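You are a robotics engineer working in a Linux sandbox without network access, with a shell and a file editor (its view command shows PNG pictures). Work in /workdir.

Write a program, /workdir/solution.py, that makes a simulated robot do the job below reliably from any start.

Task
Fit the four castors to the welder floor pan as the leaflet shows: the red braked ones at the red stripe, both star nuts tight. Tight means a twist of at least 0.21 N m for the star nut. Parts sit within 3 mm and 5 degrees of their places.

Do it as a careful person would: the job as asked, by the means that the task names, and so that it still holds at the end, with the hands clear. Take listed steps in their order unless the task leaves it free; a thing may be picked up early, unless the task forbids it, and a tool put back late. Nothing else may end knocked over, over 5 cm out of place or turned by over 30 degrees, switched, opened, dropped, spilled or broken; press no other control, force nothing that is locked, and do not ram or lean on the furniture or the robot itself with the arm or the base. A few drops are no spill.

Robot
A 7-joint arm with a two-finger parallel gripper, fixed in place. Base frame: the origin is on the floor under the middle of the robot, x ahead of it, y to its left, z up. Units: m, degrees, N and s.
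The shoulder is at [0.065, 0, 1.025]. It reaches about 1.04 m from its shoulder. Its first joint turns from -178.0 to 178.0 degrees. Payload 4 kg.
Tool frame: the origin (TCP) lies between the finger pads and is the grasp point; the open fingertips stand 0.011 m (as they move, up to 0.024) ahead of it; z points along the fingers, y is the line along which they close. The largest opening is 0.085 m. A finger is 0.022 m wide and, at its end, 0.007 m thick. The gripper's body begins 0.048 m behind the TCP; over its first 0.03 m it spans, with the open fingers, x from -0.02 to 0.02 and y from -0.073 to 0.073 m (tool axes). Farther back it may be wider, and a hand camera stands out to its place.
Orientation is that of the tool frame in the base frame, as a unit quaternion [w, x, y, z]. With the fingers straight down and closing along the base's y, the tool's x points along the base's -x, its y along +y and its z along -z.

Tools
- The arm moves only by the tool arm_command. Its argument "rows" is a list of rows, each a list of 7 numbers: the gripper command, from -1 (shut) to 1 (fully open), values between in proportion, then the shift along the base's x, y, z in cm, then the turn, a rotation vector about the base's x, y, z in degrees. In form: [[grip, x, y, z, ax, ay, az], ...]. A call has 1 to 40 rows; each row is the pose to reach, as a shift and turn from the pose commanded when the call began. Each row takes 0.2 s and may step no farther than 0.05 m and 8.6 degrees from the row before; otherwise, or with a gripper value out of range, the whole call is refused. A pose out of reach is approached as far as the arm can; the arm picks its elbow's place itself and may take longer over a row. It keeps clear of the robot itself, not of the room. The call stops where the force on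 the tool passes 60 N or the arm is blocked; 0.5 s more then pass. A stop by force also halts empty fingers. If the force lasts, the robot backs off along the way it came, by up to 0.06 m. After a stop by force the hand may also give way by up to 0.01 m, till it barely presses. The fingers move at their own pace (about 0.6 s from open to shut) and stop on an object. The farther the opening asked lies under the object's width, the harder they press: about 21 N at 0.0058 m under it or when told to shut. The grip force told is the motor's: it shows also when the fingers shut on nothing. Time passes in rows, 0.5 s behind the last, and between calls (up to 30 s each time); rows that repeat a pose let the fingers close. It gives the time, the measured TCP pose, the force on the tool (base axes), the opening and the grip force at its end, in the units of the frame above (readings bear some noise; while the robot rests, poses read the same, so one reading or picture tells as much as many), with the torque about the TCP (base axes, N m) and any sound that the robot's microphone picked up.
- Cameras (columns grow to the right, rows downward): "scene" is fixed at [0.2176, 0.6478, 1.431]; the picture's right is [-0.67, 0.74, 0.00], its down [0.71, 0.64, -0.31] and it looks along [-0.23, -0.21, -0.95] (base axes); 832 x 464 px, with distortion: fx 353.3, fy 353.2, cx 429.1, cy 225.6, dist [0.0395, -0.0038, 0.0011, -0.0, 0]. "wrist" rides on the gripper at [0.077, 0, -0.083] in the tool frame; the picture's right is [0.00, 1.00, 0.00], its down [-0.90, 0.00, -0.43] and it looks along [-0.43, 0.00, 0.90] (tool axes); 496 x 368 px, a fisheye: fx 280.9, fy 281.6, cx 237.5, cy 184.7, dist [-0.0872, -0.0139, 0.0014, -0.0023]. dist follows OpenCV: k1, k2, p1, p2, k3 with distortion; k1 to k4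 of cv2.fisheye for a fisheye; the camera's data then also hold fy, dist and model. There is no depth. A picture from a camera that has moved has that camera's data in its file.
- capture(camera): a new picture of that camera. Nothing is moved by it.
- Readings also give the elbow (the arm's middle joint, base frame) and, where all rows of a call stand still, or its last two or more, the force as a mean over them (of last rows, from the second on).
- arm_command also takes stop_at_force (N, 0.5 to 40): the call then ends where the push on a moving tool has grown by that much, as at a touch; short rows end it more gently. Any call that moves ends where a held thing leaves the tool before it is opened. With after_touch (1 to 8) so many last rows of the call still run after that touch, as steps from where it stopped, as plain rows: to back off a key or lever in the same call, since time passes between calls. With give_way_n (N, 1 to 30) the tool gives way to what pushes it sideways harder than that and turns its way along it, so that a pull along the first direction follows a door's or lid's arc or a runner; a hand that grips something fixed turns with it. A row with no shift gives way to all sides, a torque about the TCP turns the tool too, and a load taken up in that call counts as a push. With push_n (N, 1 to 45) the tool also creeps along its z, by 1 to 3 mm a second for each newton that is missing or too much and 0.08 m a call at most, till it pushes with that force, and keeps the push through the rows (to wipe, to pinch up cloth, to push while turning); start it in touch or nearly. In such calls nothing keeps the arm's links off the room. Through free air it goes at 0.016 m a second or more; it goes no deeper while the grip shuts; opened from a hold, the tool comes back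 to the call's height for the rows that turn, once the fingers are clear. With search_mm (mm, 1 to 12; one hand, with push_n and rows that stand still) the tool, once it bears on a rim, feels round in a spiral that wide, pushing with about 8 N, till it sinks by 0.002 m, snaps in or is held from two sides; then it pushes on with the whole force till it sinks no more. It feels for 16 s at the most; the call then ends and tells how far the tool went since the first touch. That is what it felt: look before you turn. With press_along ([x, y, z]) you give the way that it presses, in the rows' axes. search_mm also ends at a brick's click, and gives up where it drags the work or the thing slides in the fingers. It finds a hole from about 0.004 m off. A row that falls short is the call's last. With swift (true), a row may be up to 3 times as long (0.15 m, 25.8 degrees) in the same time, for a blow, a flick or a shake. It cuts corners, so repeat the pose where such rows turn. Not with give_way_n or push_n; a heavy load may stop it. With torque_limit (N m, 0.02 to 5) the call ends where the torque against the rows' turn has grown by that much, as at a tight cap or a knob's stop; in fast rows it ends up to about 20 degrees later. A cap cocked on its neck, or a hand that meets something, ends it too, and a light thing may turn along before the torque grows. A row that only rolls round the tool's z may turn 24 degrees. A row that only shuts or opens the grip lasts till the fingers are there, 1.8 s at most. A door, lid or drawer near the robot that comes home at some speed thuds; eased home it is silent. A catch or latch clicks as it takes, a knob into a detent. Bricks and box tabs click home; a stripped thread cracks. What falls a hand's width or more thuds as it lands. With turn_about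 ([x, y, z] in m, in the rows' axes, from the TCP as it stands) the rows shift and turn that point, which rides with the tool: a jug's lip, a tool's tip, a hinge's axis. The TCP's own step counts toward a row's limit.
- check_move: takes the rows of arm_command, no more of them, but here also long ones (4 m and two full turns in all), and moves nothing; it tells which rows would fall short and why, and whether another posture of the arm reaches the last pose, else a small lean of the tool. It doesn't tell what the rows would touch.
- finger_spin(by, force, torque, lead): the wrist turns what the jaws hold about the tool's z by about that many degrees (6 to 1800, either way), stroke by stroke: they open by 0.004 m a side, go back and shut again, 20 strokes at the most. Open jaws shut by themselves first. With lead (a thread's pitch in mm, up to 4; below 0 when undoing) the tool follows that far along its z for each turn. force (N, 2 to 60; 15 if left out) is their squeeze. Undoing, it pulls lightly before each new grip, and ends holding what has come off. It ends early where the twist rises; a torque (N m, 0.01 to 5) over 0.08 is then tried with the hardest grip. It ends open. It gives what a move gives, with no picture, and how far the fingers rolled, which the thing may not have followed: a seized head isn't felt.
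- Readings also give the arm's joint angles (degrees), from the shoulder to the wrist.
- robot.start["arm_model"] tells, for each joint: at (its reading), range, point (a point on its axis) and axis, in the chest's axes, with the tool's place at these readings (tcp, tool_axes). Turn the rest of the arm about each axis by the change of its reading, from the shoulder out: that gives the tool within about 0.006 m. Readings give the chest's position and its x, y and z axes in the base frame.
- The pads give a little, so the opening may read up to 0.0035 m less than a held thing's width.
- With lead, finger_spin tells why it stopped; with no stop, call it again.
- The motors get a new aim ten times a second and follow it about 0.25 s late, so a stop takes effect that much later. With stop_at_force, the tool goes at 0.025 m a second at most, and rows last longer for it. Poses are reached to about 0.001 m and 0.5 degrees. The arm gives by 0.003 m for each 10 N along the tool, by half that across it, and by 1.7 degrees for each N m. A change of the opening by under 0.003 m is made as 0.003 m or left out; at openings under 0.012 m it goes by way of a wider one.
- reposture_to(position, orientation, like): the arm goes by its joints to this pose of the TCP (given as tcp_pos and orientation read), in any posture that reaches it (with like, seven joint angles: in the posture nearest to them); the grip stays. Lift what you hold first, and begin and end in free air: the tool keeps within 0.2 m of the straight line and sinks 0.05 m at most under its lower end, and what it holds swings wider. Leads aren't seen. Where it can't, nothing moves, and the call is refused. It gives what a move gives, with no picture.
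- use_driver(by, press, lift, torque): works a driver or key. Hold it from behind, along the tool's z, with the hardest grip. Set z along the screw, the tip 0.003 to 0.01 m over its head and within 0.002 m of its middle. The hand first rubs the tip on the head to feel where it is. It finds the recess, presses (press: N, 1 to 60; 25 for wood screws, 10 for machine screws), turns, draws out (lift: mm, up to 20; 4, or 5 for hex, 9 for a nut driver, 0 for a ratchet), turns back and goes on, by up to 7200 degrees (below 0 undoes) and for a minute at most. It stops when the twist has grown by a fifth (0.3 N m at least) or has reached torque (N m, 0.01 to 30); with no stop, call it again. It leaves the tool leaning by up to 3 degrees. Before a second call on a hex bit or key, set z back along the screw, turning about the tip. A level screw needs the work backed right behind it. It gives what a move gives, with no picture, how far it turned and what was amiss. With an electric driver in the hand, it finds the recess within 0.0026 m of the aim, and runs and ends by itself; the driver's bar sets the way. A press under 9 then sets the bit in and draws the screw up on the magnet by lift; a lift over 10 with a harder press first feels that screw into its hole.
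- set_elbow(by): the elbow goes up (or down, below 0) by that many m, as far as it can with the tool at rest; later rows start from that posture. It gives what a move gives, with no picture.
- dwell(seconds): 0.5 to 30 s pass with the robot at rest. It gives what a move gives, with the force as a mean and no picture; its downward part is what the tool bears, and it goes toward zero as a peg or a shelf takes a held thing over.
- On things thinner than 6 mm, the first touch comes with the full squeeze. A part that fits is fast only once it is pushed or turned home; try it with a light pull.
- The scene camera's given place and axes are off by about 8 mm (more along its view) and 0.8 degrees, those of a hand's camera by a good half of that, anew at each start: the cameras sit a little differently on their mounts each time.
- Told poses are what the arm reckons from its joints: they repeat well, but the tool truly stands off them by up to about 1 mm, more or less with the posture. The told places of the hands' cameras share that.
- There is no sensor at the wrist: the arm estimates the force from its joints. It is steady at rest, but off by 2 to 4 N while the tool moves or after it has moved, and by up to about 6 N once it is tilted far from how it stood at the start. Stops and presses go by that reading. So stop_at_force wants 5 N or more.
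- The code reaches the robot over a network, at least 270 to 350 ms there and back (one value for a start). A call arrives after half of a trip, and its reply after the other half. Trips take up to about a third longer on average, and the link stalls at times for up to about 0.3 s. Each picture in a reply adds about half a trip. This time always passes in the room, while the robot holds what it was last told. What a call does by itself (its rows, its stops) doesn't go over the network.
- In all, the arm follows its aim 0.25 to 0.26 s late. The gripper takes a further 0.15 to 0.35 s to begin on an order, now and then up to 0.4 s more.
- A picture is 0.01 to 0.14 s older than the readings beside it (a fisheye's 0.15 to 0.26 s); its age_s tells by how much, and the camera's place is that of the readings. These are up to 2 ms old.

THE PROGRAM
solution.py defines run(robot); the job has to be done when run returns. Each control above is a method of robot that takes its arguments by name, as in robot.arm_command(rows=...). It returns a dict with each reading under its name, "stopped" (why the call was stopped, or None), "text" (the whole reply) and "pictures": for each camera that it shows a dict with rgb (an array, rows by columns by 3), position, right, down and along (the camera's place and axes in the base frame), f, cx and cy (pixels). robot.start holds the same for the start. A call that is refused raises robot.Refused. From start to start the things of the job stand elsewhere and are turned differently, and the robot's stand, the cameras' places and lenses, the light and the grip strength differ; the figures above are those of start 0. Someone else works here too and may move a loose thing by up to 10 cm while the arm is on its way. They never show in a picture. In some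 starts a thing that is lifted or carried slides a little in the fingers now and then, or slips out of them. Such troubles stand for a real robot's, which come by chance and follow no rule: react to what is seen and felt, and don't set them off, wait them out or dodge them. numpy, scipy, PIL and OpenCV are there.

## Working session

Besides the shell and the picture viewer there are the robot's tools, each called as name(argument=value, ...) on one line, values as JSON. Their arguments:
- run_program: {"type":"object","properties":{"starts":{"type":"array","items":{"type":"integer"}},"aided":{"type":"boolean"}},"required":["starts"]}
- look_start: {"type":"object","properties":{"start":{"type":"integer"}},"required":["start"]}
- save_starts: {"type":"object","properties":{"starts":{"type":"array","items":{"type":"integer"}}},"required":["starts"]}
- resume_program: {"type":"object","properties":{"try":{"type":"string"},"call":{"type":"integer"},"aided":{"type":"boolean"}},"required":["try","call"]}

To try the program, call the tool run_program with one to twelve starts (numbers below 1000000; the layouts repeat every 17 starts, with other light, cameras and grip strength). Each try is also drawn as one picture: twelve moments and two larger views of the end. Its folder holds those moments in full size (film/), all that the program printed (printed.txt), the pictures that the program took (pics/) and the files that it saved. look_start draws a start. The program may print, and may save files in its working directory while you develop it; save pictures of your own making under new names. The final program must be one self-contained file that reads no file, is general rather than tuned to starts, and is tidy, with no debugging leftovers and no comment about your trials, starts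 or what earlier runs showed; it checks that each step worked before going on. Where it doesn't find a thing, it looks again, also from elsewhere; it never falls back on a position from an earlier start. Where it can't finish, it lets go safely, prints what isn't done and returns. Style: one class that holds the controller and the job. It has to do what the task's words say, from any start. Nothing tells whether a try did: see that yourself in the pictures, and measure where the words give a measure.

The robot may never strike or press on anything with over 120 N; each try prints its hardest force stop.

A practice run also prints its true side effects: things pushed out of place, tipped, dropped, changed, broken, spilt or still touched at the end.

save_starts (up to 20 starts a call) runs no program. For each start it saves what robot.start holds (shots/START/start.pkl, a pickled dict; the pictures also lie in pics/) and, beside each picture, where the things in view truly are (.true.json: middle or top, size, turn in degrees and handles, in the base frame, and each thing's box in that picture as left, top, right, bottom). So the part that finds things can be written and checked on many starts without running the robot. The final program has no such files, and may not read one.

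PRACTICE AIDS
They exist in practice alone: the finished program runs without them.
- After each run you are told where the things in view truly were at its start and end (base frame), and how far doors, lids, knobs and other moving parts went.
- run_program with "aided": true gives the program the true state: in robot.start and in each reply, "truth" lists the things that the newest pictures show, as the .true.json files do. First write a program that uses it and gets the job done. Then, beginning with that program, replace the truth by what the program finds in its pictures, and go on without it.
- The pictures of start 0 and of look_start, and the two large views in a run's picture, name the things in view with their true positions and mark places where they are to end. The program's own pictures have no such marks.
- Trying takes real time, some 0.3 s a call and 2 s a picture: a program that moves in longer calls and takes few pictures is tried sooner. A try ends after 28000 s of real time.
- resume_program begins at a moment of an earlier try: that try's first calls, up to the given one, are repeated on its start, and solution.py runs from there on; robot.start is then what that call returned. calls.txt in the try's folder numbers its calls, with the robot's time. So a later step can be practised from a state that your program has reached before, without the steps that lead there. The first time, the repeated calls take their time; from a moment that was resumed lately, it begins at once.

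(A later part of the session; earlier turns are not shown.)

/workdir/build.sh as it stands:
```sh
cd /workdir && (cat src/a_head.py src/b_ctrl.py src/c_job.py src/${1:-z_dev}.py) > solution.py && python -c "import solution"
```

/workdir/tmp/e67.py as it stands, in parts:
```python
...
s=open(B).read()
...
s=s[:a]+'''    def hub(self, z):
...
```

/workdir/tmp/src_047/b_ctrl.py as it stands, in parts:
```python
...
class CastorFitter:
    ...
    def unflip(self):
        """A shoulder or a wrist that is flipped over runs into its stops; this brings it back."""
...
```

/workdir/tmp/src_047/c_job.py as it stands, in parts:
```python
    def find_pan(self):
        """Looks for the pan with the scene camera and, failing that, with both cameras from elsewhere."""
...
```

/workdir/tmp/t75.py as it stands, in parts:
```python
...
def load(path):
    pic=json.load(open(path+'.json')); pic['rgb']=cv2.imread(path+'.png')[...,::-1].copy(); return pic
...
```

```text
truly, at the start (base frame, m): welder floor pan middle [0.409, 0.453, 0.756], turned -47.0 degrees; braked castor middle [0.545, 0.271, 0.732], turned -121.0 degrees; braked castor middle [0.257, 0.571, 0.732], turned -72.0 degrees; clamp bar middle [0.078, 0.581, 0.739], turned 122.0 degrees; wide washer middle [0.356, 0.292, 0.746], turned -50.0 degrees; plain castor middle [0.215, 0.648, 0.732], turned -47.0 degrees; plain castor middle [0.61, 0.385, 0.732], turned -54.0 degrees; clamp bar middle [0.531, 0.13, 0.739], turned 167.0 degrees; wide washer middle [0.393, 0.248, 0.746], turned -50.0 degrees; star nut middle [0.197, 0.514, 0.736], turned -93.0 degrees; star nut middle [0.416, 0.167, 0.736], turned -35.0 degrees; braked castor wheel middle [0.261, 0.558, 0.771], turned to -0.0 degrees (shut 0.0,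 open 360.0); braked castor fork middle [0.258, 0.566, 0.752], turned to 0.0 degrees (shut 0.0, open 360.0); braked castor pedal middle [0.267, 0.538, 0.742], turned to -0.0 degrees (shut 0.0, open 24.0); plain castor wheel middle [0.224, 0.637, 0.771], turned to -0.0 degrees (shut 0.0, open 360.0); brass outlet guide middle [0.052, 0.629, 0.746], turned 45.0 degrees
truly, at the end (base frame, m): welder floor pan middle [0.401, 0.456, 0.756], turned -48.0 degrees; braked castor middle [0.292, 0.479, 0.752], turned -138.0 degrees; braked castor middle [0.39, 0.567, 0.752], turned 132.0 degrees; clamp bar middle [0.341, 0.523, 0.76], turned 132.0 degrees; plain castor middle [0.413, 0.346, 0.752], turned -138.0 degrees; plain castor middle [0.511, 0.433, 0.752], turned 42.0 degrees; clamp bar middle [0.462, 0.39, 0.76], turned 133.0 degrees; star nut middle [0.341, 0.523, 0.778], turned 143.0 degrees; star nut middle [0.462, 0.39, 0.778], turned -26.0 degrees; plain castor wheel middle [0.402, 0.336, 0.791], turned to -0.9 degrees (shut 0.0, open 360.0); plain castor wheel middle [0.521, 0.443, 0.791], turned to -2.1 degrees (shut 0.0, open 360.0); plain castor fork middle [0.409, 0.342, 0.772], turned to -0.1 degrees (shut 0.0, open 360.0); plain castor fork middle [0.514, 0.437, 0.772], turned to -0.8 degrees (shut 0.0, open 360.0); braked castor wheel middle [0.282, 0.469, 0.791], turned to 0.5 degrees (shut 0.0, open 360.0); braked castor wheel middle [0.4, 0.576, 0.791], turned to 23.2 degrees (shut 0.0, open 360.0); washer rest middle [0.375, 0.27, 0.737], turned -50.0 degrees
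truly, parts that move: braked castor wheel turns from 0 (shut) to 360 (open) degrees: -0 at the start, -12.9 to 41.7 on the way, 0.5 at the end; braked castor fork turns from 0 (shut) to 360 (open) degrees: 0 at the start, -90.3 to 13.4 on the way, 0.8 at the end; braked castor pedal turns from 0 (shut) to 24 (open) degrees: -0 at the start, -0 to -0 on the way, -0 at the end; plain castor wheel turns from 0 (shut) to 360 (open) degrees: -0 at the start, -1.6 to -0 on the way, -0.5 at the end; braked castor wheel turns from 0 (shut) to 360 (open) degrees: -0 at the start, -0 to -0 on the way, -0 at the end; braked castor wheel turns from 0 (shut) to 360 (open) degrees: -0 at the start, -0 to -0 on the way, -0 at the end; plain castor fork turns from 0 (shut) to 360 (open) degrees: 0 at the start, -0.7 to 0.6 on the way, -0 at the end; braked castor wheel turns from 0 (shut) to 360 (open) degrees: -0 at the start, -0 to -0 on the way, -0 at the end
Setback after 94 s: the braked castor left the fingers
Setback after 344 s: the braked castor left the fingers
Setback after 713 s: the clamp bar is not where it was
Done: all four castors are fitted and both nuts are tight.

start 243: the program ran to its end; ended at 1336 s after 582 calls; force stops 0; side effects: none; picture: runs/047_start243/film.png
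truly, at the start (base frame, m): welder floor pan middle [0.357, 0.544, 0.756], turned 15.0 degrees; braked castor middle [0.446, 0.265, 0.732], turned 64.0 degrees; braked castor middle [0.094, 0.632, 0.732], turned 16.0 degrees; clamp bar middle [0.188, 0.8, 0.739], turned -43.0 degrees; wide washer middle [0.156, 0.423, 0.746], turned -48.0 degrees; plain castor middle [0.216, 0.687, 0.732], turned 48.0 degrees; plain castor middle [0.474, 0.378, 0.732], turned -107.0 degrees; clamp bar middle [0.542, 0.257, 0.739], turned 133.0 degrees; wide washer middle [0.195, 0.38, 0.746], turned -48.0 degrees; star nut middle [0.07, 0.527, 0.736], turned -130.0 degrees; star nut middle [0.344, 0.206, 0.736], turned 4.0 degrees; plain castor wheel middle [0.47, 0.365, 0.771], turned to -0.0 degrees (shut 0.0, open 360.0); washer rest middle [0.175, 0.402, 0.737], turned -48.0 degrees; plain castor fork middle [0.473, 0.373, 0.752], turned to 0.0 degrees (shut 0.0, open 360.0); braked castor wheel middle [0.452, 0.278, 0.771], turned to -0.0 degrees (shut 0.0, open 360.0); braked castor fork middle [0.448, 0.27, 0.752], turned to 0.0 degrees (shut 0.0, open 360.0)
truly, at the end (base frame, m): welder floor pan middle [0.356, 0.544, 0.756], turned 15.0 degrees; braked castor middle [0.252, 0.584, 0.752], turned 105.0 degrees; braked castor middle [0.287, 0.457, 0.752], turned -75.0 degrees; clamp bar middle [0.27, 0.52, 0.76], turned 16.0 degrees; plain castor middle [0.426, 0.632, 0.752], turned 106.0 degrees; plain castor middle [0.46, 0.505, 0.752], turned -75.0 degrees; clamp bar middle [0.443, 0.567, 0.76], turned -164.0 degrees; star nut middle [0.443, 0.568, 0.778], turned 144.0 degrees; star nut middle [0.27, 0.52, 0.778], turned -36.0 degrees; plain castor wheel middle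 [0.464, 0.491, 0.791], turned to -0.4 degrees (shut 0.0, open 360.0); plain castor fork middle [0.462, 0.5, 0.772], turned to 0.4 degrees (shut 0.0, open 360.0); plain castor wheel middle [0.422, 0.645, 0.791], turned to -0.1 degrees (shut 0.0, open 360.0); plain castor fork middle [0.424, 0.637, 0.772], turned to 0.7 degrees (shut 0.0, open 360.0); braked castor wheel middle [0.291, 0.443, 0.791], turned to -0.4 degrees (shut 0.0, open 360.0); braked castor fork middle [0.288, 0.452, 0.772], turned to 0.7 degrees (shut 0.0, open 360.0); braked castor wheel middle [0.248, 0.597, 0.791], turned to -0.3 degrees (shut 0.0, open 360.0)
truly, parts that move: plain castor wheel turns from 0 (shut) to 360 (open) degrees: -0 at the start, -0.1 to -0 on the way, -0 at the end; plain castor fork turns from 0 (shut) to 360 (open) degrees: 0 at the start, 0 to 0.6 on the way, 0.4 at the end; braked castor wheel turns from 0 (shut) to 360 (open) degrees: -0 at the start, -0.5 to -0 on the way, -0.4 at the end; braked castor fork turns from 0 (shut) to 360 (open) degrees: 0 at the start, -0.3 to 0.9 on the way, 0.7 at the end; plain castor wheel turns from 0 (shut) to 360 (open) degrees: -0 at the start, -0 to -0 on the way, -0 at the end; plain castor fork turns from 0 (shut) to 360 (open) degrees: 0 at the start, 0 to 0 on the way, 0 at the end; plain castor wheel turns from 0 (shut) to 360 (open) degrees: -0 at the start, -0 to -0 on the way, -0 at the end; plain castor fork turns from 0 (shut) to 360 (open) degrees: 0 at the start, 0 to 0 on the way, 0 at the end
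Done: all four castors are fitted and both nuts are tight.

start 244: the program ran to its end; ended at 1675 s after 736 calls; force stops 0; side effects: none; picture: runs/047_start244/film.png
truly, at the start (base frame, m): welder floor pan middle [0.364, 0.478, 0.756], turned 132.0 degrees; braked castor middle [0.503, 0.299, 0.732], turned -166.0 degrees; braked castor middle [0.216, 0.626, 0.732], turned 174.0 degrees; clamp bar middle [0.187, 0.454, 0.739], turned 55.0 degrees; wide washer middle [0.22, 0.374, 0.746], turned -45.0 degrees; plain castor middle [0.29, 0.769, 0.732], turned 98.0 degrees; plain castor middle [0.629, 0.364, 0.732], turned 155.0 degrees; clamp bar middle [0.384, 0.235, 0.739], turned -80.0 degrees; wide washer middle [0.261, 0.333, 0.746], turned -45.0 degrees; star nut middle [0.142, 0.405, 0.736], turned -27.0 degrees; star nut middle [0.326, 0.297, 0.736], turned 37.0 degrees; braked castor wheel middle [0.489, 0.295, 0.771], turned to -0.0 degrees (shut 0.0, open 360.0); braked castor fork middle [0.498, 0.297, 0.752], turned to 0.0 degrees (shut 0.0, open 360.0); braked castor pedal middle [0.469, 0.291, 0.742], turned to -0.0 degrees (shut 0.0, open 24.0)
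truly, at the end (base frame, m): welder floor pan middle [0.364, 0.478, 0.756], turned 132.0 degrees; braked castor middle [0.376, 0.367, 0.752], turned -138.0 degrees; braked castor middle [0.473, 0.456, 0.752], turned 42.0 degrees; clamp bar middle [0.303, 0.544, 0.76], turned 133.0 degrees; plain castor middle [0.352, 0.589, 0.752], turned 42.0 degrees; plain castor middle [0.255, 0.5, 0.752], turned -138.0 degrees; clamp bar middle [0.424, 0.412, 0.76], turned -47.0 degrees; star nut middle [0.425, 0.411, 0.778], turned -90.0 degrees; star nut middle [0.304, 0.545, 0.778], turned -5.0 degrees; plain castor wheel middle [0.244, 0.491, 0.791], turned to -0.2 degrees (shut 0.0, open 360.0); plain castor wheel middle [0.362, 0.599, 0.791], turned to -1.0 degrees (shut 0.0, open 360.0); plain castor fork middle [0.251, 0.497, 0.772], turned to -0.6 degrees (shut 0.0, open 360.0); plain castor fork middle [0.356, 0.592, 0.772], turned to 1.6 degrees (shut 0.0, open 360.0); braked castor wheel middle [0.366, 0.358, 0.791], turned to -1.2 degrees (shut 0.0, open 360.0); braked castor wheel middle [0.483, 0.465, 0.791], turned to -0.1 degrees (shut 0.0, open 360.0); braked castor fork middle [0.372, 0.364, 0.772], turned to 0.7 degrees (shut 0.0, open 360.0)
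truly, parts that move: braked castor wheel turns from 0 (shut) to 360 (open) degrees: -0 at the start, -1.2 to -0 on the way, -1.2 at the end; braked castor fork turns from 0 (shut) to 360 (open) degrees: 0 at the start, -0.1 to 1.2 on the way, 0.7 at the end; braked castor pedal turns from 0 (shut) to 24 (open) degrees: -0 at the start, -0 to -0 on the way, -0 at the end; braked castor wheel turns from 0 (shut) to 360 (open) degrees: -0 at the start, -0 to -0 on the way, -0 at the end; braked castor wheel turns from 0 (shut) to 360 (open) degrees: -0 at the start, -0 to -0 on the way, -0 at the end; plain castor wheel turns from 0 (shut) to 360 (open) degrees: -0 at the start, -0.2 to 22.4 on the way, -0.2 at the end; plain castor fork turns from 0 (shut) to 360 (open) degrees: 0 at the start, -0.6 to 1.4 on the way, -0.6 at the end; braked castor wheel turns from 0 (shut) to 360 (open) degrees: 0 at the start, -1.2 to 0 on the way, -1.2 at the end
Setback after 272 s: the fingers missed the plain castor
Setback after 370 s: the fingers missed the plain castor
Setback after 855 s: the star nut is not where it was
Done: all four castors are fitted and both nuts are tight.

start 245: the program ran to its end; ended at 1284 s after 564 calls; force stops 0; side effects: none; picture: runs/047_start245/film.png
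truly, at the start (base frame, m): welder floor pan middle [0.402, 0.552, 0.756], turned -41.0 degrees; braked castor middle [0.433, 0.284, 0.732], turned 28.0 degrees; braked castor middle [0.16, 0.558, 0.732], turned -87.0 degrees; clamp bar middle [0.117, 0.665, 0.739], turned 97.0 degrees; wide washer middle [0.243, 0.421, 0.746], turned -50.0 degrees; plain castor middle [0.238, 0.725, 0.732], turned -79.0 degrees; plain castor middle [0.542, 0.379, 0.732], turned -16.0 degrees; clamp bar middle [0.328, 0.291, 0.739], turned -133.0 degrees; wide washer middle [0.281, 0.377, 0.746], turned -50.0 degrees; star nut middle [0.213, 0.498, 0.736], turned 6.0 degrees; star nut middle [0.482, 0.335, 0.736], turned 160.0 degrees; braked castor wheel middle [0.446, 0.291, 0.771], turned to -0.0 degrees (shut 0.0, open 360.0); braked castor fork middle [0.438, 0.287, 0.752], turned to 0.0 degrees (shut 0.0, open 360.0); washer rest middle [0.262, 0.399, 0.737], turned -50.0 degrees; braked castor pedal middle [0.464, 0.3, 0.742], turned to -0.0 degrees (shut 0.0, open 24.0); plain castor wheel middle [0.556, 0.375, 0.771], turned to -0.0 degrees (shut 0.0, open 360.0)
truly, at the end (base frame, m): welder floor pan middle [0.402, 0.552, 0.756], turned -41.0 degrees; braked castor middle [0.378, 0.661, 0.752], turned 49.0 degrees; braked castor middle [0.291, 0.562, 0.752], turned -131.0 degrees; clamp bar middle [0.334, 0.611, 0.76], turned 139.0 degrees; plain castor middle [0.426, 0.443, 0.752], turned -131.0 degrees; plain castor middle [0.513, 0.542, 0.752], turned 49.0 degrees; clamp bar middle [0.47, 0.493, 0.76], turned -41.0 degrees; star nut middle [0.469, 0.493, 0.778], turned 29.0 degrees; star nut middle [0.334, 0.611, 0.778], turned 157.0 degrees; plain castor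 wheel middle [0.522, 0.553, 0.791], turned to 0.1 degrees (shut 0.0, open 360.0); plain castor wheel middle [0.416, 0.433, 0.791], turned to -1.7 degrees (shut 0.0, open 360.0); plain castor fork middle [0.516, 0.546, 0.772], turned to 1.4 degrees (shut 0.0, open 360.0); plain castor fork middle [0.422, 0.44, 0.772], turned to -0.5 degrees (shut 0.0, open 360.0); braked castor wheel middle [0.387, 0.671, 0.791], turned to -1.1 degrees (shut 0.0, open 360.0); braked castor wheel middle [0.281, 0.552, 0.791], turned to 0.6 degrees (shut 0.0, open 360.0); braked castor fork middle [0.381, 0.665, 0.772], turned to -0.6 degrees (shut 0.0, open 360.0)
truly, parts that move: braked castor wheel turns from 0 (shut) to 360 (open) degrees: -0 at the start, -1.1 to 0.3 on the way, -1.1 at the end; braked castor fork turns from 0 (shut) to 360 (open) degrees: 0 at the start, -0.8 to 0.6 on the way, -0.6 at the end; braked castor pedal turns from 0 (shut) to 24 (open) degrees: -0 at the start, -0 to -0 on the way, -0 at the end; plain castor wheel turns from 0 (shut) to 360 (open) degrees: -0 at the start, -0.9 to 0.9 on the way, -0.9 at the end; plain castor fork turns from 0 (shut) to 360 (open) degrees: 0 at the start, -0.5 to 1.5 on the way, -0.5 at the end; plain castor wheel turns from 0 (shut) to 360 (open) degrees: -0 at the start, -0 to -0 on the way, -0 at the end; plain castor wheel turns from 0 (shut) to 360 (open) degrees: -0 at the start, -0 to -0 on the way, -0 at the end; braked castor wheel turns from 0 (shut) to 360 (open) degrees: 0.3 at the start, 0.3 to 0.3 on the way, 0.3 at the end
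Done: all four castors are fitted and both nuts are tight.

start 246: the program ran to its end; ended at 1514 s after 658 calls; force stops 0; side effects: none; picture: runs/047_start246/film.png
truly, at the start (base frame, m): welder floor pan middle [0.404, 0.496, 0.756], turned -41.0 degrees; braked castor middle [0.348, 0.307, 0.732], turned 93.0 degrees; braked castor middle [0.168, 0.573, 0.732], turned -166.0 degrees; clamp bar middle [0.117, 0.504, 0.739], turned -109.0 degrees; wide washer middle [0.218, 0.386, 0.746], turned -55.0 degrees; plain castor middle [0.294, 0.677, 0.732], turned -26.0 degrees; plain castor middle [0.589, 0.368, 0.732], turned -41.0 degrees; clamp bar middle [0.488, 0.175, 0.739], turned 157.0 degrees; wide washer middle [0.251, 0.338, 0.746], turned -55.0 degrees; star nut middle [0.152, 0.416, 0.736], turned 58.0 degrees; star nut middle [0.269, 0.432, 0.736], turned 136.0 degrees; braked castor wheel middle [0.155, 0.569, 0.771], turned to -0.0 degrees (shut 0.0, open 360.0); braked castor pedal middle [0.135, 0.564, 0.742], turned to -0.0 degrees (shut 0.0, open 24.0); brass outlet guide middle [0.017, 0.664, 0.746], turned 45.0 degrees; braked castor fork middle [0.164, 0.572, 0.752], turned to 0.0 degrees (shut 0.0, open 360.0); grooved feed roll middle [-0.042, 0.7, 0.736], turned -45.0 degrees
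truly, at the end (base frame, m): welder floor pan middle [0.405, 0.496, 0.756], turned -42.0 degrees; braked castor middle [0.381, 0.605, 0.752], turned 49.0 degrees; braked castor middle [0.293, 0.507, 0.752], turned -132.0 degrees; clamp bar middle [0.472, 0.436, 0.76], turned 139.0 degrees; plain castor middle [0.516, 0.486, 0.752], turned 48.0 degrees; plain castor middle [0.428, 0.387, 0.752], turned -132.0 degrees; clamp bar middle [0.337, 0.555, 0.76], turned 139.0 degrees; star nut middle [0.472, 0.436, 0.778], turned -67.0 degrees; star nut middle [0.337, 0.556, 0.778], turned 148.0 degrees; braked castor wheel middle [0.284, 0.496, 0.791], turned to -0.4 degrees (shut 0.0, open 360.0); braked castor wheel middle [0.39, 0.615, 0.791], turned to -0.7 degrees (shut 0.0, open 360.0); braked castor fork middle [0.29, 0.503, 0.772], turned to -1.0 degrees (shut 0.0, open 360.0); braked castor fork middle [0.384, 0.608, 0.772], turned to 0.4 degrees (shut 0.0, open 360.0); braked castor pedal middle [0.27, 0.481, 0.762], turned to -0.0 degrees (shut 0.0, open 24.0); braked castor pedal middle [0.404, 0.631, 0.762], turned to -0.0 degrees (shut 0.0, open 24.0); plain castor wheel middle [0.419, 0.377, 0.791], turned to 21.3 degrees (shut 0.0, open 360.0)
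truly, parts that move: braked castor wheel turns from 0 (shut) to 360 (open) degrees: -0 at the start, -0.2 to 1.2 on the way, -0.2 at the end; braked castor pedal turns from 0 (shut) to 24 (open) degrees: -0 at the start, -0 to -0 on the way, -0 at the end; braked castor fork turns from 0 (shut) to 360 (open) degrees: 0 at the start, -1.2 to 0.3 on the way, -1 at the end; plain castor wheel turns from 0 (shut) to 360 (open) degrees: -0 at the start, -0 to 44.4 on the way, 21.3 at the end; plain castor fork turns from 0 (shut) to 360 (open) degrees: 0 at the start, -0.2 to 3.1 on the way, -0.2 at the end; plain castor wheel turns from 0 (shut) to 360 (open) degrees: -0 at the start, -0 to -0 on the way, -0 at the end; plain castor wheel turns from 0 (shut) to 360 (open) degrees: -0 at the start, -0 to -0 on the way, -0 at the end; braked castor wheel turns from 0 (shut) to 360 (open) degrees: -0 at the start, -0 to -0 on the way, -0 at the end
Setback after 224 s: the arm did not get through (stopped in row 10: the held thing left the tool; the commanded pose is now the measured one)
Done: all four castors are fitted and both nuts are tight.

start 247: the program ran to its end; ended at 1497 s after 653 calls; force stops 0; side effects: none; picture: runs/047_start247/film.png
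truly, at the start (base frame, m): welder floor pan middle [0.415, 0.612, 0.756], turned -53.0 degrees; braked castor middle [0.46, 0.349, 0.732], turned -17.0 degrees; braked castor middle [0.211, 0.704, 0.732], turned 137.0 degrees; clamp bar middle [0.078, 0.683, 0.739], turned 81.0 degrees; wide washer middle [0.245, 0.483, 0.746], turned -61.0 degrees; plain castor middle [0.226, 0.808, 0.732], turned -53.0 degrees; plain castor middle [0.666, 0.46, 0.732], turned 49.0 degrees; clamp bar middle [0.587, 0.416, 0.739], turned 25.0 degrees; wide washer middle [0.273, 0.432, 0.746], turned -61.0 degrees; star nut middle [0.212, 0.606, 0.736], turned -143.0 degrees; star nut middle [0.354, 0.407, 0.736], turned -23.0 degrees; washer rest middle [0.259, 0.458, 0.737], turned -61.0 degrees
truly, at the end (base frame, m): welder floor pan middle [0.418, 0.61, 0.756], turned -53.0 degrees; braked castor middle [0.312, 0.642, 0.752], turned -143.0 degrees; braked castor middle [0.416, 0.721, 0.752], turned 37.0 degrees; clamp bar middle [0.364, 0.681, 0.76], turned -52.0 degrees; plain castor middle [0.421, 0.499, 0.752], turned -143.0 degrees; plain castor middle [0.526, 0.578, 0.752], turned 38.0 degrees; clamp bar middle [0.473, 0.539, 0.76], turned -52.0 degrees; star nut middle [0.473, 0.538, 0.778], turned -149.0 degrees; star nut middle [0.364, 0.681, 0.778], turned -11.0 degrees; braked castor wheel middle [0.301, 0.633, 0.791], turned to -2.0 degrees (shut 0.0, open 360.0); braked castor fork middle [0.308, 0.639, 0.772], turned to 0.5 degrees (shut 0.0, open 360.0); braked castor wheel middle [0.427, 0.73, 0.791], turned to -31.5 degrees (shut 0.0, open 360.0); braked castor fork middle [0.42, 0.724, 0.772], turned to 0.8 degrees (shut 0.0, open 360.0); braked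 castor pedal middle [0.284, 0.621, 0.762], turned to -0.0 degrees (shut 0.0, open 24.0); plain castor wheel middle [0.409, 0.49, 0.791], turned to -5.6 degrees (shut 0.0, open 360.0); plain castor fork middle [0.417, 0.496, 0.772], turned to -0.4 degrees (shut 0.0, open 360.0)
truly, parts that move: braked castor wheel turns from 0 (shut) to 360 (open) degrees: -0 at the start, -0 to -0 on the way, -0 at the end; braked castor fork turns from 0 (shut) to 360 (open) degrees: 0 at the start, 0 to 0 on the way, 0 at the end; braked castor wheel turns from 0 (shut) to 360 (open) degrees: -0 at the start, -0 to -0 on the way, -0 at the end; braked castor fork turns from 0 (shut) to 360 (open) degrees: 0 at the start, 0 to 0 on the way, 0 at the end; braked castor fork turns from 0 (shut) to 360 (open) degrees: 0 at the start, -0.8 to 8.6 on the way, 0.6 at the end; braked castor pedal turns from 0 (shut) to 24 (open) degrees: -0 at the start, -0 to -0 on the way, -0 at the end; braked castor wheel turns from 0 (shut) to 360 (open) degrees: -0 at the start, -30.5 to 0.2 on the way, -1.1 at the end; plain castor wheel turns from 0 (shut) to 360 (open) degrees: -0 at the start, -5.6 to 1.1 on the way, -5.6 at the end
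Setback after 177 s: the arm did not get through (stopped in row 4: the held thing left the tool; the commanded pose is now the measured one)
Done: all four castors are fitted and both nuts are tight.
```

```bash
cd /workdir; ls runs/047_start240 runs/047_start240/pics; cut -c1-420 runs/047_start240/calls.txt | head -40
```

```text
runs/047_start240:
calls.txt
film
film.png
pics
printed.txt
solution.py

runs/047_start240/pics:
000_scene.json
000_scene.png
000_wrist.json
000_wrist.png
001_scene.json
001_scene.png
006_scene.json
006_scene.png
008_scene.json
008_scene.png
010_scene.json
010_scene.png
012_scene.json
012_scene.png
014_scene.json
014_scene.png
016_scene.json
016_scene.png
018_scene.json
018_scene.png
020_scene.json
020_scene.png
022_scene.json
022_scene.png
024_scene.json
024_scene.png
026_scene.json
026_scene.png
028_scene.json
028_scene.png
030_scene.json
030_scene.png
1 0.2 s capture
2 4.3 s arm_command
3 7.4 s reposture_to
4 8.2 s capture
5 11.9 s capture
6 15.6 s capture
7 18.8 s capture
8 22.1 s capture
9 25.4 s capture
10 28.7 s capture
11 32.1 s capture
12 35.4 s capture
13 38.5 s capture
14 41.8 s capture
15 45.1 s capture
16 48.4 s capture
17 52.1 s arm_command
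18 53.6 s arm_command
```

View /workdir/runs/047_start240/film.png

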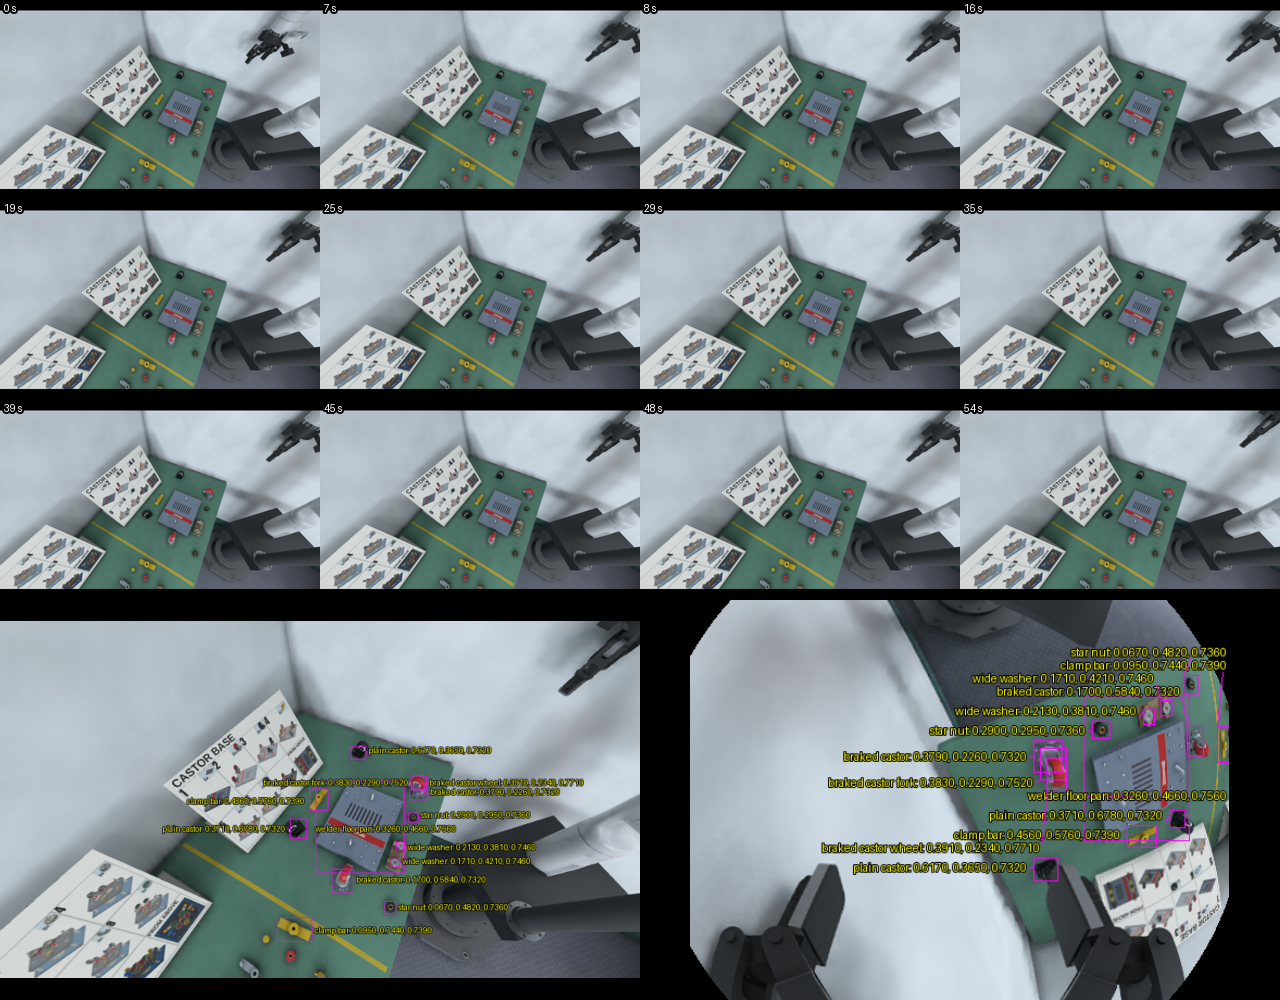

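save_starts(starts=[240])

```text
shots/240: start.pkl, pics/000_scene.true.json, pics/000_wrist.true.json
```

```bash
cd /workdir; python - <<'EOF'
import pickle,glob,numpy as np
np.set_printoptions(precision=3,suppress=True,linewidth=200)
for p in sorted(glob.glob('shots/*/start.pkl'),key=lambda s:int(s.split('/')[1])):
    d=pickle.load(open(p,'rb'))
    print(p.split('/')[1], np.array(d['tcp_pos']), np.array(d['orientation']), np.array(d['joint angles']))
EOF
cat runs/047_start240/pics/000_wrist.json | head -40; cat runs/047_start240/printed.txt | head -3
```

```text
0 [0.002 0.46  1.042] [0.    0.    1.    0.001] [94.2 21.9 -4.2 79.9  1.7 78.2 81.5]
1 [0.385 0.19  1.077] [0. 0. 1. 0.] [ -2.4  12.7 -40.8  89.6   8.4  80.8 140.9]
2 [0.237 0.394 1.04 ] [0. 0. 1. 0.] [ 64.8  17.6  -1.1  86.4   0.3  76.  114. ]
3 [0.076 0.453 1.038] [0.    0.    1.    0.001] [87.  20.5 -1.  82.6  0.3 76.8 91.9]
4 [0.432 0.176 1.   ] [0. 0. 1. 0.] [ -1.4  20.6 -36.6  94.6  13.   69.1 142. ]
5 [0.3   0.401 1.031] [0.    0.001 1.    0.001] [ 55.6  22.7  -4.9  80.7   1.9  76.6 119.3]
6 [0.026 0.459 1.007] [0. 0. 1. 0.] [93.2 22.6 -1.4 85.3  0.5 72.1 85.5]
7 [0.482 0.252 1.021] [0. 0. 1. 0.] [ 15.   28.5 -26.   76.5  12.4  77.7 139.1]
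8 [0.189 0.419 1.044] [ 0.     0.     1.    -0.001] [ 73.5  18.3   1.1  84.8  -0.3  77.  107.6]
9 [-0.044  0.458  1.033] [0. 0. 1. 0.] [ 94.   23.6 -13.3  79.8   5.4  77.2  72.6]
10 [0.425 0.181 1.061] [-0.001  0.001  1.     0.   ] [ -7.5  19.6 -47.2  86.6  14.4  80.2 139.4]
11 [-0.016  0.376  1.064] [0.    0.001 1.    0.   ] [ 90.5  11.1 -13.3  91.2   2.6  78.   75.9]
12 [0.486 0.242 1.014] [0.001 0.    1.    0.   ] [ 10.2  29.8 -32.1  77.4  15.8  77.1 137.6]
13 [0.168 0.428 1.065] [0.001 0.    1.    0.   ] [ 71.5  18.3  -6.   80.8   2.   80.9 102.5]
14 [-0.017  0.46   0.992] [0. 0. 1. 0.] [93.9 24.3 -8.  86.   3.5 69.9 77.5]
15 [0.169 0.428 1.011] [ 0.001 -0.001  1.     0.001] [ 74.   20.   -2.3  88.6   0.9  71.3 103.7]
16 [0.227 0.406 1.051] [0. 0. 1. 0.] [ 67.   18.2  -0.5  83.6   0.1  78.3 112.5]
20 [0.009 0.46  1.034] [0. 0. 1. 0.] [95.8 21.8 -0.6 81.3  0.2 76.9 83.6]
26 [0.412 0.204 1.01 ] [0.001 0.    1.    0.   ] [  4.6  18.8 -34.1  94.2  11.1  70.4 138.9]
100 [0.484 0.246 1.062] [0. 0. 1. 0.] [ 16.2  27.  -23.4  70.6  10.4  84.5 141.7]
101 [0.191 0.377 1.051] [ 0.     0.     1.    -0.001] [ 70.6  12.9  -0.1  90.9   0.   76.4 109.3]
102 [0.48  0.254 1.059] [0. 0. 1. 0.] [ 17.2  27.1 -23.5  70.9  10.6  84.  140.5]
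103 [0.376 0.294 0.98 ] [0.001 0.001 1.    0.001] [ 36.5  20.5  -8.7  94.2   3.3  65.4 134. ]
104 [0.495 0.224 0.997] [0.    0.    1.    0.001] [  9.9  29.6 -28.1  80.   14.   73.8 141.1]
105 [0.117 0.445 1.036] [-0.001  0.     1.     0.001] [82.  19.9 -0.7 84.   0.1 76.  97.3]
106 [0.178 0.424 1.055] [0.001 0.    1.    0.001] [ 69.7  18.4  -6.5  82.7   2.1  78.9 103.8]
107 [0.355 0.269 1.01 ] [0. 0. 1. 0.] [ 36.   14.8  -7.9  96.3   2.1  69.  135.6]
108 [0.279 0.366 1.07 ] [0. 0. 1. 0.] [ 58.4  16.   -0.8  83.2   0.2  80.8 120.9]
109 [0.223 0.402 1.048] [0. 0. 1. 0.] [ 67.4  17.6  -0.5  85.    0.1  77.5 112.1]
110 [0.444 0.104 1.08 ] [0. 0. 1. 0.] [-31.1  25.1 -70.3  85.2  23.6  86.1 141.1]
111 [0.259 0.418 1.048] [0. 0. 1. 0.] [ 65.2  21.5   1.3  79.3  -0.5  79.2 116.1]
112 [0.032 0.458 1.057] [0.001 0.    1.    0.   ] [96.3 20.7  4.2 78.9 -1.4 80.5 87.9]
113 [0.312 0.373 1.014] [0.    0.    1.    0.001] [ 53.3  21.   -3.6  86.6   1.3  72.4 122.9]
114 [0.195 0.388 1.06 ] [ 0.    -0.003  1.     0.   ] [ 70.6  14.1  -0.2  87.5   0.1  78.4 109.5]
115 [0.371 0.062 0.978] [ 0.     0.001  1.    -0.001] [-45.7  17.2 -70.  112.2  18.2  63.  148. ]
116 [0.443 0.229 0.98 ] [ 0.    -0.001  1.     0.   ] [ 10.5  25.  -29.7  90.8  13.1  67.6 137.2]
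117 [-0.072  0.478  0.99 ] [-0.001  0.     1.     0.   ] [ 97.   28.8 -13.3  79.8   6.6  72.2  69.3]
118 [0.422 0.052 1.081] [0. 0. 1. 0.] [-47.7  30.9 -89.8  90.3  30.9  89.7 137.8]
119 [0.132 0.44  1.008] [0. 0. 1. 0.] [80.4 20.7 -0.2 88.1  0.  71.3 99.4]
120 [0.369 0.074 1.01 ] [ 0.001 -0.001  1.     0.   ] [-103.3  -34.7  -77.9  107.9  -34.2   81.9 -146.6]
121 [0.446 0.114 0.971] [0.    0.002 1.    0.001] [-16.1  23.2 -44.8  99.5  17.8  64.6 145.7]
122 [0.435 0.247 1.059] [-0.001 -0.001  1.     0.   ] [ 21.5  20.4 -17.2  79.9   5.9  80.5 141.4]
123 [0.033 0.459 1.04 ] [-0.001 -0.001  1.     0.   ] [92.2 21.3 -1.5 81.2  0.4 77.5 86.4]
124 [-0.045  0.458  1.028] [0. 0. 1. 0.] [ 93.8  23.8 -13.7  80.4   5.6  76.5  72.4]
125 [0.122 0.443 1.009] [0. 0. 1. 0.] [78.7 21.  -4.5 87.5  1.7 71.6 96.6]
126 [0.165 0.429 0.995] [0.001 0.    1.    0.001] [ 75.8  20.7  -0.6  90.6   0.3  68.6 103.6]
127 [0.258 0.381 1.023] [0. 0. 1. 0.] [ 62.2  17.8  -0.3  89.3   0.1  72.8 117.5]
128 [0.074 0.444 1.027] [0. 0. 1. 0.] [86.9 19.8 -1.6 85.8  0.6 74.4 91.4]
129 [0.002 0.46  1.008] [0. 0. 1. 0.] [94.4 23.  -4.  84.5  1.7 72.5 81.4]
130 [0.357 0.289 1.023] [0. 0. 1. 0.] [ 40.9  16.1  -4.2  91.9   1.2  72.1 134.7]
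131 [0.32  0.361 1.041] [0.    0.    1.    0.001] [ 53.5  19.3  -0.7  84.    0.1  76.7 125.8]
132 [0.416 0.262 1.08 ] [0. 0. 1. 0.] [ 28.8  18.5 -10.7  78.2   3.4  83.6 140.7]
133 [0.18  0.423 0.979] [0.001 0.    1.    0.001] [ 73.5  21.3  -0.7  92.8   0.4  65.8 105.6]
134 [0.208 0.41  1.007] [0.001 0.    1.    0.   ] [ 65.7  19.6  -6.   90.    2.2  70.4 107.8]
135 [0.454 0.298 0.972] [0.001 0.    1.    0.001] [ 26.7  29.7 -16.4  82.2   8.6  69.2 135.8]
136 [0.45  0.179 1.063] [0.001 0.    1.    0.001] [ -7.5  22.7 -47.7  82.7  16.8  81.8 139.7]
137 [0.247 0.411 0.977] [0.001 0.    1.    0.   ] [ 65.2  22.9  -0.3  90.8   0.2  66.3 114.4]
138 [0.283 0.447 0.982] [0. 0. 1. 0.] [ 63.5  28.8   0.2  80.2  -0.1  71.1 116.7]
139 [0.48  0.16  1.055] [0. 0. 1. 0.] [ -6.7  24.8 -42.6  80.   16.7  81.6 144.3]
140 [0.36  0.334 1.06 ] [0.    0.001 1.    0.   ] [ 47.6  19.3  -0.4  80.3   0.1  80.3 132. ]
141 [0.299 0.389 1.016] [0. 0. 1. 0.] [ 54.8  21.9  -4.9  84.7   1.9  73.4 120. ]
142 [-0.015  0.455  0.99 ] [0.    0.001 1.    0.001] [94.4 23.7 -7.  87.2  3.  69.2 78. ]
143 [0.42  0.087 1.081] [0. 0. 1. 0.] [-39.9  23.6 -77.5  89.5  23.1  85.4 141.5]
144 [0.442 0.127 1.078] [ 0.001 -0.001  1.     0.   ] [-25.4  24.  -65.7  84.7  22.   85.2 139.9]
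145 [0.414 0.18  1.028] [0. 0. 1. 0.] [ -1.6  17.1 -37.6  93.5  10.9  73.1 142.1]
146 [0.333 0.26  1.022] [0. 0. 1. 0.] [ 37.4  11.5  -7.3  98.3   1.6  70.3 134.9]
147 [0.236 0.435 1.039] [ 0.    -0.001  1.     0.   ] [ 68.   22.5   0.5  79.3  -0.2  78.1 112.5]
148 [0.263 0.33  1.013] [0. 0. 1. 0.] [ 58.2  12.9   0.   98.    0.   69.2 121.8]
149 [0.369 0.072 0.996] [0. 0. 1. 0.] [-47.   16.5 -73.4 109.8  17.3  66.3 147.1]
150 [0.499 0.216 0.984] [ 0.001 -0.001  1.     0.001] [  6.   31.1 -32.9  81.5  17.1  72.3 139.8]
151 [0.368 0.077 1.069] [0.    0.001 1.    0.   ] [-56.   16.6 -87.1  99.2  16.8  80.3 146.1]
152 [0.446 0.114 1.039] [0. 0. 1. 0.] [-26.6  24.8 -63.2  90.6  22.5  78.5 141. ]
153 [0.236 0.393 1.073] [0. 0. 1. 0.] [ 65.7  16.6   0.1  81.8   0.   81.6 114.3]
154 [0.433 0.189 0.996] [ 0.002 -0.001  1.     0.001] [  0.   21.8 -37.4  94.1  14.   68.6 139.6]
155 [-0.047  0.471  1.02 ] [0.    0.    1.    0.001] [ 95.8  25.6 -10.7  78.8   4.7  75.9  73.4]
156 [0.34 0.31 1.06] [0.    0.    1.    0.001] [ 47.4  15.   -0.4  86.3   0.   78.6 132.2]
157 [0.022 0.478 0.99 ] [0. 0. 1. 0.] [94.  25.8 -0.5 83.6  0.2 70.7 85.4]
158 [0.433 0.153 1.077] [0.    0.001 1.    0.   ] [-20.1  23.1 -62.7  84.8  20.5  84.5 137.4]
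159 [-0.014  0.46   0.996] [ 0.001 -0.001  1.     0.001] [93.4 24.1 -8.5 85.6  3.8 70.6 77.6]
240 [0.37  0.069 1.018] [0.001 0.    1.    0.   ] [-103.6  -33.5  -77.8  106.9  -33.1   82.4 -147. ]
{"position": [0.2935, 0.0678, 1.1009], "right": [-0.0029, 1.0, -0.0012], "down": [0.9015, 0.0031, 0.4329], "along": [0.4329, 0.0001, -0.9015], "f": 280.9, "cx": 237.5, "cy": 184.7, "fy": 281.6, "dist": [-0.0872, -0.0139, 0.0014, -0.0023], "model": "fisheye", "age_s": 0.191}Setback after 7 s: row 1 steps farther than a row can; nothing moved
Setback after 7 s: row 1 steps farther than a row can; nothing moved
Setback after 7 s: row 1 steps farther than a row can; nothing moved
```

```bash
cd /workdir; ls -d runs/*start120*; for d in runs/*start120*; do echo $d; head -8 $d/calls.txt; head -c 600 $d/printed.txt; done; grep -l reposture_to runs/*/calls.txt; python - <<'EOF'
import pickle
d=pickle.load(open('shots/240/start.pkl','rb'))
for k,v in d.items():
    if k!='pictures': print(k,v)
EOF
cat > src/z_test.py <<'EOF'


def run(robot):
    class Dev(CastorFitter):
        def note(self, reply):
            super().note(reply)
            print(reply["text"][:900] if "text" in reply else None)
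    f = Dev(robot)
    f.find_pan()
    print(f.pan[:3, 3])
    f.unflip()
EOF
sh build.sh z_test
```

```text
runs/034_start120
runs/034_start120
1 0.2 s capture
2 5.3 s arm_command
3 17.2 s reposture_to
4 19.2 s arm_command
5 21.2 s arm_command
6 23.5 s arm_command
7 25.3 s set_elbow
8 25.6 s capture
DONE
runs/034_start120/calls.txt
runs/034_start71/calls.txt
runs/035_start71/calls.txt
runs/047_start240/calls.txt
stopped None
text time_s: 0.0
tcp_pos: [0.3705, 0.0692, 1.0181]
orientation: [0.001, 0.0, 1.0, 0.0]
ft_force: [0.0, 0.0, 0.0]
ft_torque: [0.0, 0.0, 0.0]
opening: 0.0853
grip_force: 0.0
joint angles: [-103.6, -33.5, -77.8, 106.9, -33.1, 82.4, -147.0]
elbow: [0.1059, 0.2339, 1.372]
chest position: [0.0001, 0.0003, 1.025]
chest axes: [[1.0, 0.0, 0.0], [0.0, 1.0, 0.0], [0.0, 0.0, 1.0]]
time_s 0.0
tcp_pos [0.3705, 0.0692, 1.0181]
orientation [0.001, 0.0, 1.0, 0.0]
ft_force [0.0, 0.0, 0.0]
ft_torque [0.0, 0.0, 0.0]
opening 0.0853
grip_force 0.0
joint angles [-103.6, -33.5, -77.8, 106.9, -33.1, 82.4, -147.0]
elbow [0.1059, 0.2339, 1.372]
chest position [0.0001, 0.0003, 1.025]
chest axes [[1.0, 0.0, 0.0], [0.0, 1.0, 0.0], [0.0, 0.0, 1.0]]
arm_model {'at': [-103.55, -33.55, -77.81, 106.91, -33.09, 82.37, -147.01], 'range': [[-175.0, 175.0], [-126.0, 126.0], [-175.0, 175.0], [2.0, 145.0], [-175.0, 175.0], [-117.0, 117.0], [-175.0, 175.0]], 'point': [[0.06, 0.0, -0.1284], [0.0548, 0.0013, 0.0], [0.0758, 0.1158, 0.1753], [0.1056, 0.2335, 0.3472], [0.2815, 0.1259, 0.3165], [0.3698, 0.0689, 0.3027], [0.3703, 0.0691, 0.1352]], 'axis': [[0.0, 0.0, 1.0], [0.9722, -0.2343, 0.0], [-0.1295, -0.5372, -0.8334], [0.3962, 0.7425, -0.5402], [-0.832, 0.5391, 0.1308], [0.5439, 0.8391, 0.0013], [-0.0024, 0.0, 1.0]], 'slides': [False, False, False, False, False, False, False], 'tcp': [0.3706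, 0.0691, -0.0068], 'tool_axes': [[-1.0, -0.0006, -0.0024], [-0.0006, 1.0, 0.0], [0.0024, 0.0, -1.0]]}
```

resume_program(try="047_start240", call=1)

```text
start 240: the program ran to its end; ended at 17 s after 3 calls; force stops 0; side effects: none; picture: runs/049_start240/film.png
truly, at the start (base frame, m): welder floor pan middle [0.326, 0.466, 0.756], turned -44.0 degrees; braked castor middle [0.379, 0.226, 0.732], turned 32.0 degrees; braked castor middle [0.17, 0.584, 0.732], turned -47.0 degrees; clamp bar middle [0.095, 0.744, 0.739], turned 142.0 degrees; wide washer middle [0.171, 0.421, 0.746], turned -43.0 degrees; plain castor middle [0.371, 0.678, 0.732], turned 115.0 degrees; plain castor middle [0.617, 0.365, 0.732], turned -133.0 degrees; clamp bar middle [0.456, 0.576, 0.739], turned -137.0 degrees; wide washer middle [0.213, 0.381, 0.746], turned -43.0 degrees; star nut middle [0.067, 0.482, 0.736], turned -167.0 degrees; star nut middle [0.29, 0.295, 0.736], turned -157.0 degrees; braked castor wheel middle [0.391, 0.234, 0.771], turned to -0.0 degrees (shut 0.0, open 360.0); braked castor fork middle [0.383, 0.229, 0.752], turned to 0.0 degrees (shut 0.0, open 360.0); braked castor pedal middle [0.408, 0.245, 0.742], turned to -0.0 degrees (shut 0.0, open 24.0); plain castor wheel middle [0.607, 0.355, 0.771], turned to -0.0 degrees (shut 0.0, open 360.0)
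truly, at the end (base frame, m): welder floor pan middle [0.326, 0.466, 0.756], turned -44.0 degrees; braked castor middle [0.379, 0.226, 0.732], turned 32.0 degrees; braked castor middle [0.17, 0.584, 0.732], turned -47.0 degrees; clamp bar middle [0.095, 0.744, 0.739], turned 142.0 degrees; wide washer middle [0.171, 0.421, 0.746], turned -43.0 degrees; plain castor middle [0.371, 0.678, 0.732], turned 115.0 degrees; plain castor middle [0.617, 0.365, 0.732], turned -133.0 degrees; clamp bar middle [0.456, 0.576, 0.739], turned -137.0 degrees; wide washer middle [0.213, 0.381, 0.746], turned -43.0 degrees; star nut middle [0.067, 0.482, 0.736], turned -167.0 degrees; star nut middle [0.29, 0.295, 0.736], turned -157.0 degrees; washer rest middle [0.192, 0.401, 0.737], turned -43.0 degrees; braked castor wheel middle [0.18, 0.574, 0.771], turned to -0.0 degrees (shut 0.0, open 360.0); braked castor wheel middle [0.391, 0.234, 0.771], turned to -0.0 degrees (shut 0.0, open 360.0); braked castor pedal middle [0.194, 0.559, 0.742], turned to -0.0 degrees (shut 0.0, open 24.0); braked castor fork middle [0.174, 0.58, 0.752], turned to 0.0 degrees (shut 0.0, open 360.0)
truly, parts that move: braked castor wheel turns from 0 (shut) to 360 (open) degrees: -0 at the start, -0 to -0 on the way, -0 at the end; braked castor fork turns from 0 (shut) to 360 (open) degrees: 0 at the start, 0 to 0 on the way, 0 at the end; braked castor pedal turns from 0 (shut) to 24 (open) degrees: -0 at the start, -0 to -0 on the way, -0 at the end; plain castor wheel turns from 0 (shut) to 360 (open) degrees: -0 at the start, -0 to -0 on the way, -0 at the end; braked castor wheel turns from 0 (shut) to 360 (open) degrees: -0 at the start, -0 to -0 on the way, -0 at the end; braked castor wheel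 turns from 0 (shut) to 360 (open) degrees: -0 at the start, -0 to -0 on the way, -0 at the end
taken
[0.3325 0.4575 0.73  ]
time_s: 4.9
tcp_pos: [0.3705, 0.0692, 1.0181]
orientation: [0.001, 0.0, 1.0, 0.0]
ft_force: [0.2, 0.1, 0.0]
mean force: [0.21, 0.02, 0.05]
ft_torque: [-0.02, 0.03, 0.01]
opening: 0.0853
grip_force: 0.0
joint angles: [-103.6, -33.5, -77.8, 106.9, -33.1, 82.4, -147.0]
elbow: [0.1059, 0.2339, 1.372]
joints allow a turn about the tool's z of: [60.0, -360.0]
chest position: [0.0001, 0.0003, 1.025]
chest axes: [[1.0, 0.0, 0.0], [0.0, 1.0, 0.0], [0.0, 0.0, 1.0]]
time_s: 16.4
tcp_pos: [0.3174, 0.4315, 0.9998]
orientation: [0.0, 0.867, 0.499, -0.002]
ft_force: [-0.7, -0.5, 0.2]
ft_torque: [0.13, -0.09, 0.04]
opening: 0.0853
grip_force: 0.0
joint angles: [58.1, 28.6, -1.4, 77.1, 0.6, 74.5, 0.3]
elbow: [0.171, 0.1678, 1.3939]
chest position: [0.0001, 0.0003, 1.025]
chest axes: [[1.0, 0.0, 0.0], [0.0, 1.0, 0.0], [0.0, 0.0, 1.0]]
```

```bash
cd /workdir; cat > src/z_test.py <<'EOF'


def run(robot):
    print(robot.start["text"])
    print(robot.start["stopped"])
    print(robot.dwell(seconds=1)["text"])
EOF
sh build.sh z_test; ls runs/048* 2>/dev/null; ls runs | tail -5
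```

```text
047_start244
047_start245
047_start246
047_start247
049_start240
```

resume_program(try="047_start240", call=3)

```text
start 240: the program ran to its end; ended at 9 s after 1 calls; force stops 0; side effects: pressed on the robot itself with the arm or base; picture: runs/050_start240/film.png
truly, at the start (base frame, m): welder floor pan middle [0.326, 0.466, 0.756], turned -44.0 degrees; braked castor middle [0.379, 0.226, 0.732], turned 32.0 degrees; braked castor middle [0.17, 0.584, 0.732], turned -47.0 degrees; clamp bar middle [0.095, 0.744, 0.739], turned 142.0 degrees; wide washer middle [0.171, 0.421, 0.746], turned -43.0 degrees; plain castor middle [0.371, 0.678, 0.732], turned 115.0 degrees; plain castor middle [0.617, 0.365, 0.732], turned -133.0 degrees; clamp bar middle [0.456, 0.576, 0.739], turned -137.0 degrees; wide washer middle [0.213, 0.381, 0.746], turned -43.0 degrees; star nut middle [0.067, 0.482, 0.736], turned -167.0 degrees; star nut middle [0.29, 0.295, 0.736], turned -157.0 degrees; braked castor wheel middle [0.391, 0.234, 0.771], turned to -0.0 degrees (shut 0.0, open 360.0); braked castor fork middle [0.383, 0.229, 0.752], turned to 0.0 degrees (shut 0.0, open 360.0); braked castor pedal middle [0.408, 0.245, 0.742], turned to -0.0 degrees (shut 0.0, open 24.0); plain castor wheel middle [0.607, 0.355, 0.771], turned to -0.0 degrees (shut 0.0, open 360.0)
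truly, at the end (base frame, m): welder floor pan middle [0.326, 0.466, 0.756], turned -44.0 degrees; braked castor middle [0.379, 0.226, 0.732], turned 32.0 degrees; braked castor middle [0.17, 0.584, 0.732], turned -47.0 degrees; clamp bar middle [0.095, 0.744, 0.739], turned 142.0 degrees; wide washer middle [0.171, 0.421, 0.746], turned -43.0 degrees; plain castor middle [0.371, 0.678, 0.732], turned 115.0 degrees; plain castor middle [0.617, 0.365, 0.732], turned -133.0 degrees; clamp bar middle [0.456, 0.576, 0.739], turned -137.0 degrees; wide washer middle [0.213, 0.381, 0.746], turned -43.0 degrees; star nut middle [0.067, 0.482, 0.736], turned -167.0 degrees; star nut middle [0.29, 0.295, 0.736], turned -157.0 degrees; braked castor wheel middle [0.391, 0.234, 0.771], turned to -0.0 degrees (shut 0.0, open 360.0); braked castor fork middle [0.383, 0.229, 0.752], turned to 0.0 degrees (shut 0.0, open 360.0); braked castor pedal middle [0.408, 0.245, 0.742], turned to -0.0 degrees (shut 0.0, open 24.0)
truly, parts that move: braked castor wheel turns from 0 (shut) to 360 (open) degrees: -0 at the start, -0 to -0 on the way, -0 at the end; braked castor fork turns from 0 (shut) to 360 (open) degrees: 0 at the start, 0 to 0 on the way, 0 at the end; braked castor pedal turns from 0 (shut) to 24 (open) degrees: -0 at the start, -0 to -0 on the way, -0 at the end; plain castor wheel turns from 0 (shut) to 360 (open) degrees: -0 at the start, -0 to -0 on the way, -0 at the end
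time_s: 7.4
tcp_pos: [0.3418, 0.0216, 1.048]
orientation: [0.049, -0.161, 0.983, 0.071]
ft_force: [1.4, 5.1, -0.8]
ft_torque: [-0.55, 0.14, 0.13]
opening: 0.0853
grip_force: 0.0
joint angles: [-93.5, -18.0, -64.9, 111.0, -26.8, 79.0, -125.9]
elbow: [0.0589, 0.1361, 1.423]
the upper arm leant on something, up to 205 N
chest position: [0.0003, 0.0005, 1.0248]
chest axes: [[1.0, -0.0002, -0.0003], [0.0002, 1.0, -0.0008], [0.0003, 0.0008, 1.0]]
hardest press of base, trunk or arm so far: 167 N
stops so far: 1
stopped: the arm was blocked (hand on something outside); the commanded pose is now the measured one
the arm was blocked (hand on something outside); the commanded pose is now the measured one
time_s: 9.3
tcp_pos: [0.3394, 0.0199, 1.0489]
orientation: [0.042, -0.166, 0.982, 0.08]
ft_force: [-4.3, 4.6, 2.7]
mean force: [-4.3, 4.49, 2.7]
ft_torque: [-0.35, -0.27, -0.17]
opening: 0.0849
grip_force: 0.0
joint angles: [-94.8, -16.5, -66.8, 110.3, -25.8, 79.7, -126.3]
elbow: [0.0611, 0.1259, 1.4268]
chest position: [-0.0002, -0.0, 1.0248]
chest axes: [[1.0, 0.0, 0.0002], [0.0, 1.0, -0.0001], [-0.0002, 0.0001, 1.0]]
hardest press of base, trunk or arm so far: 167 N
stops so far: 1
```

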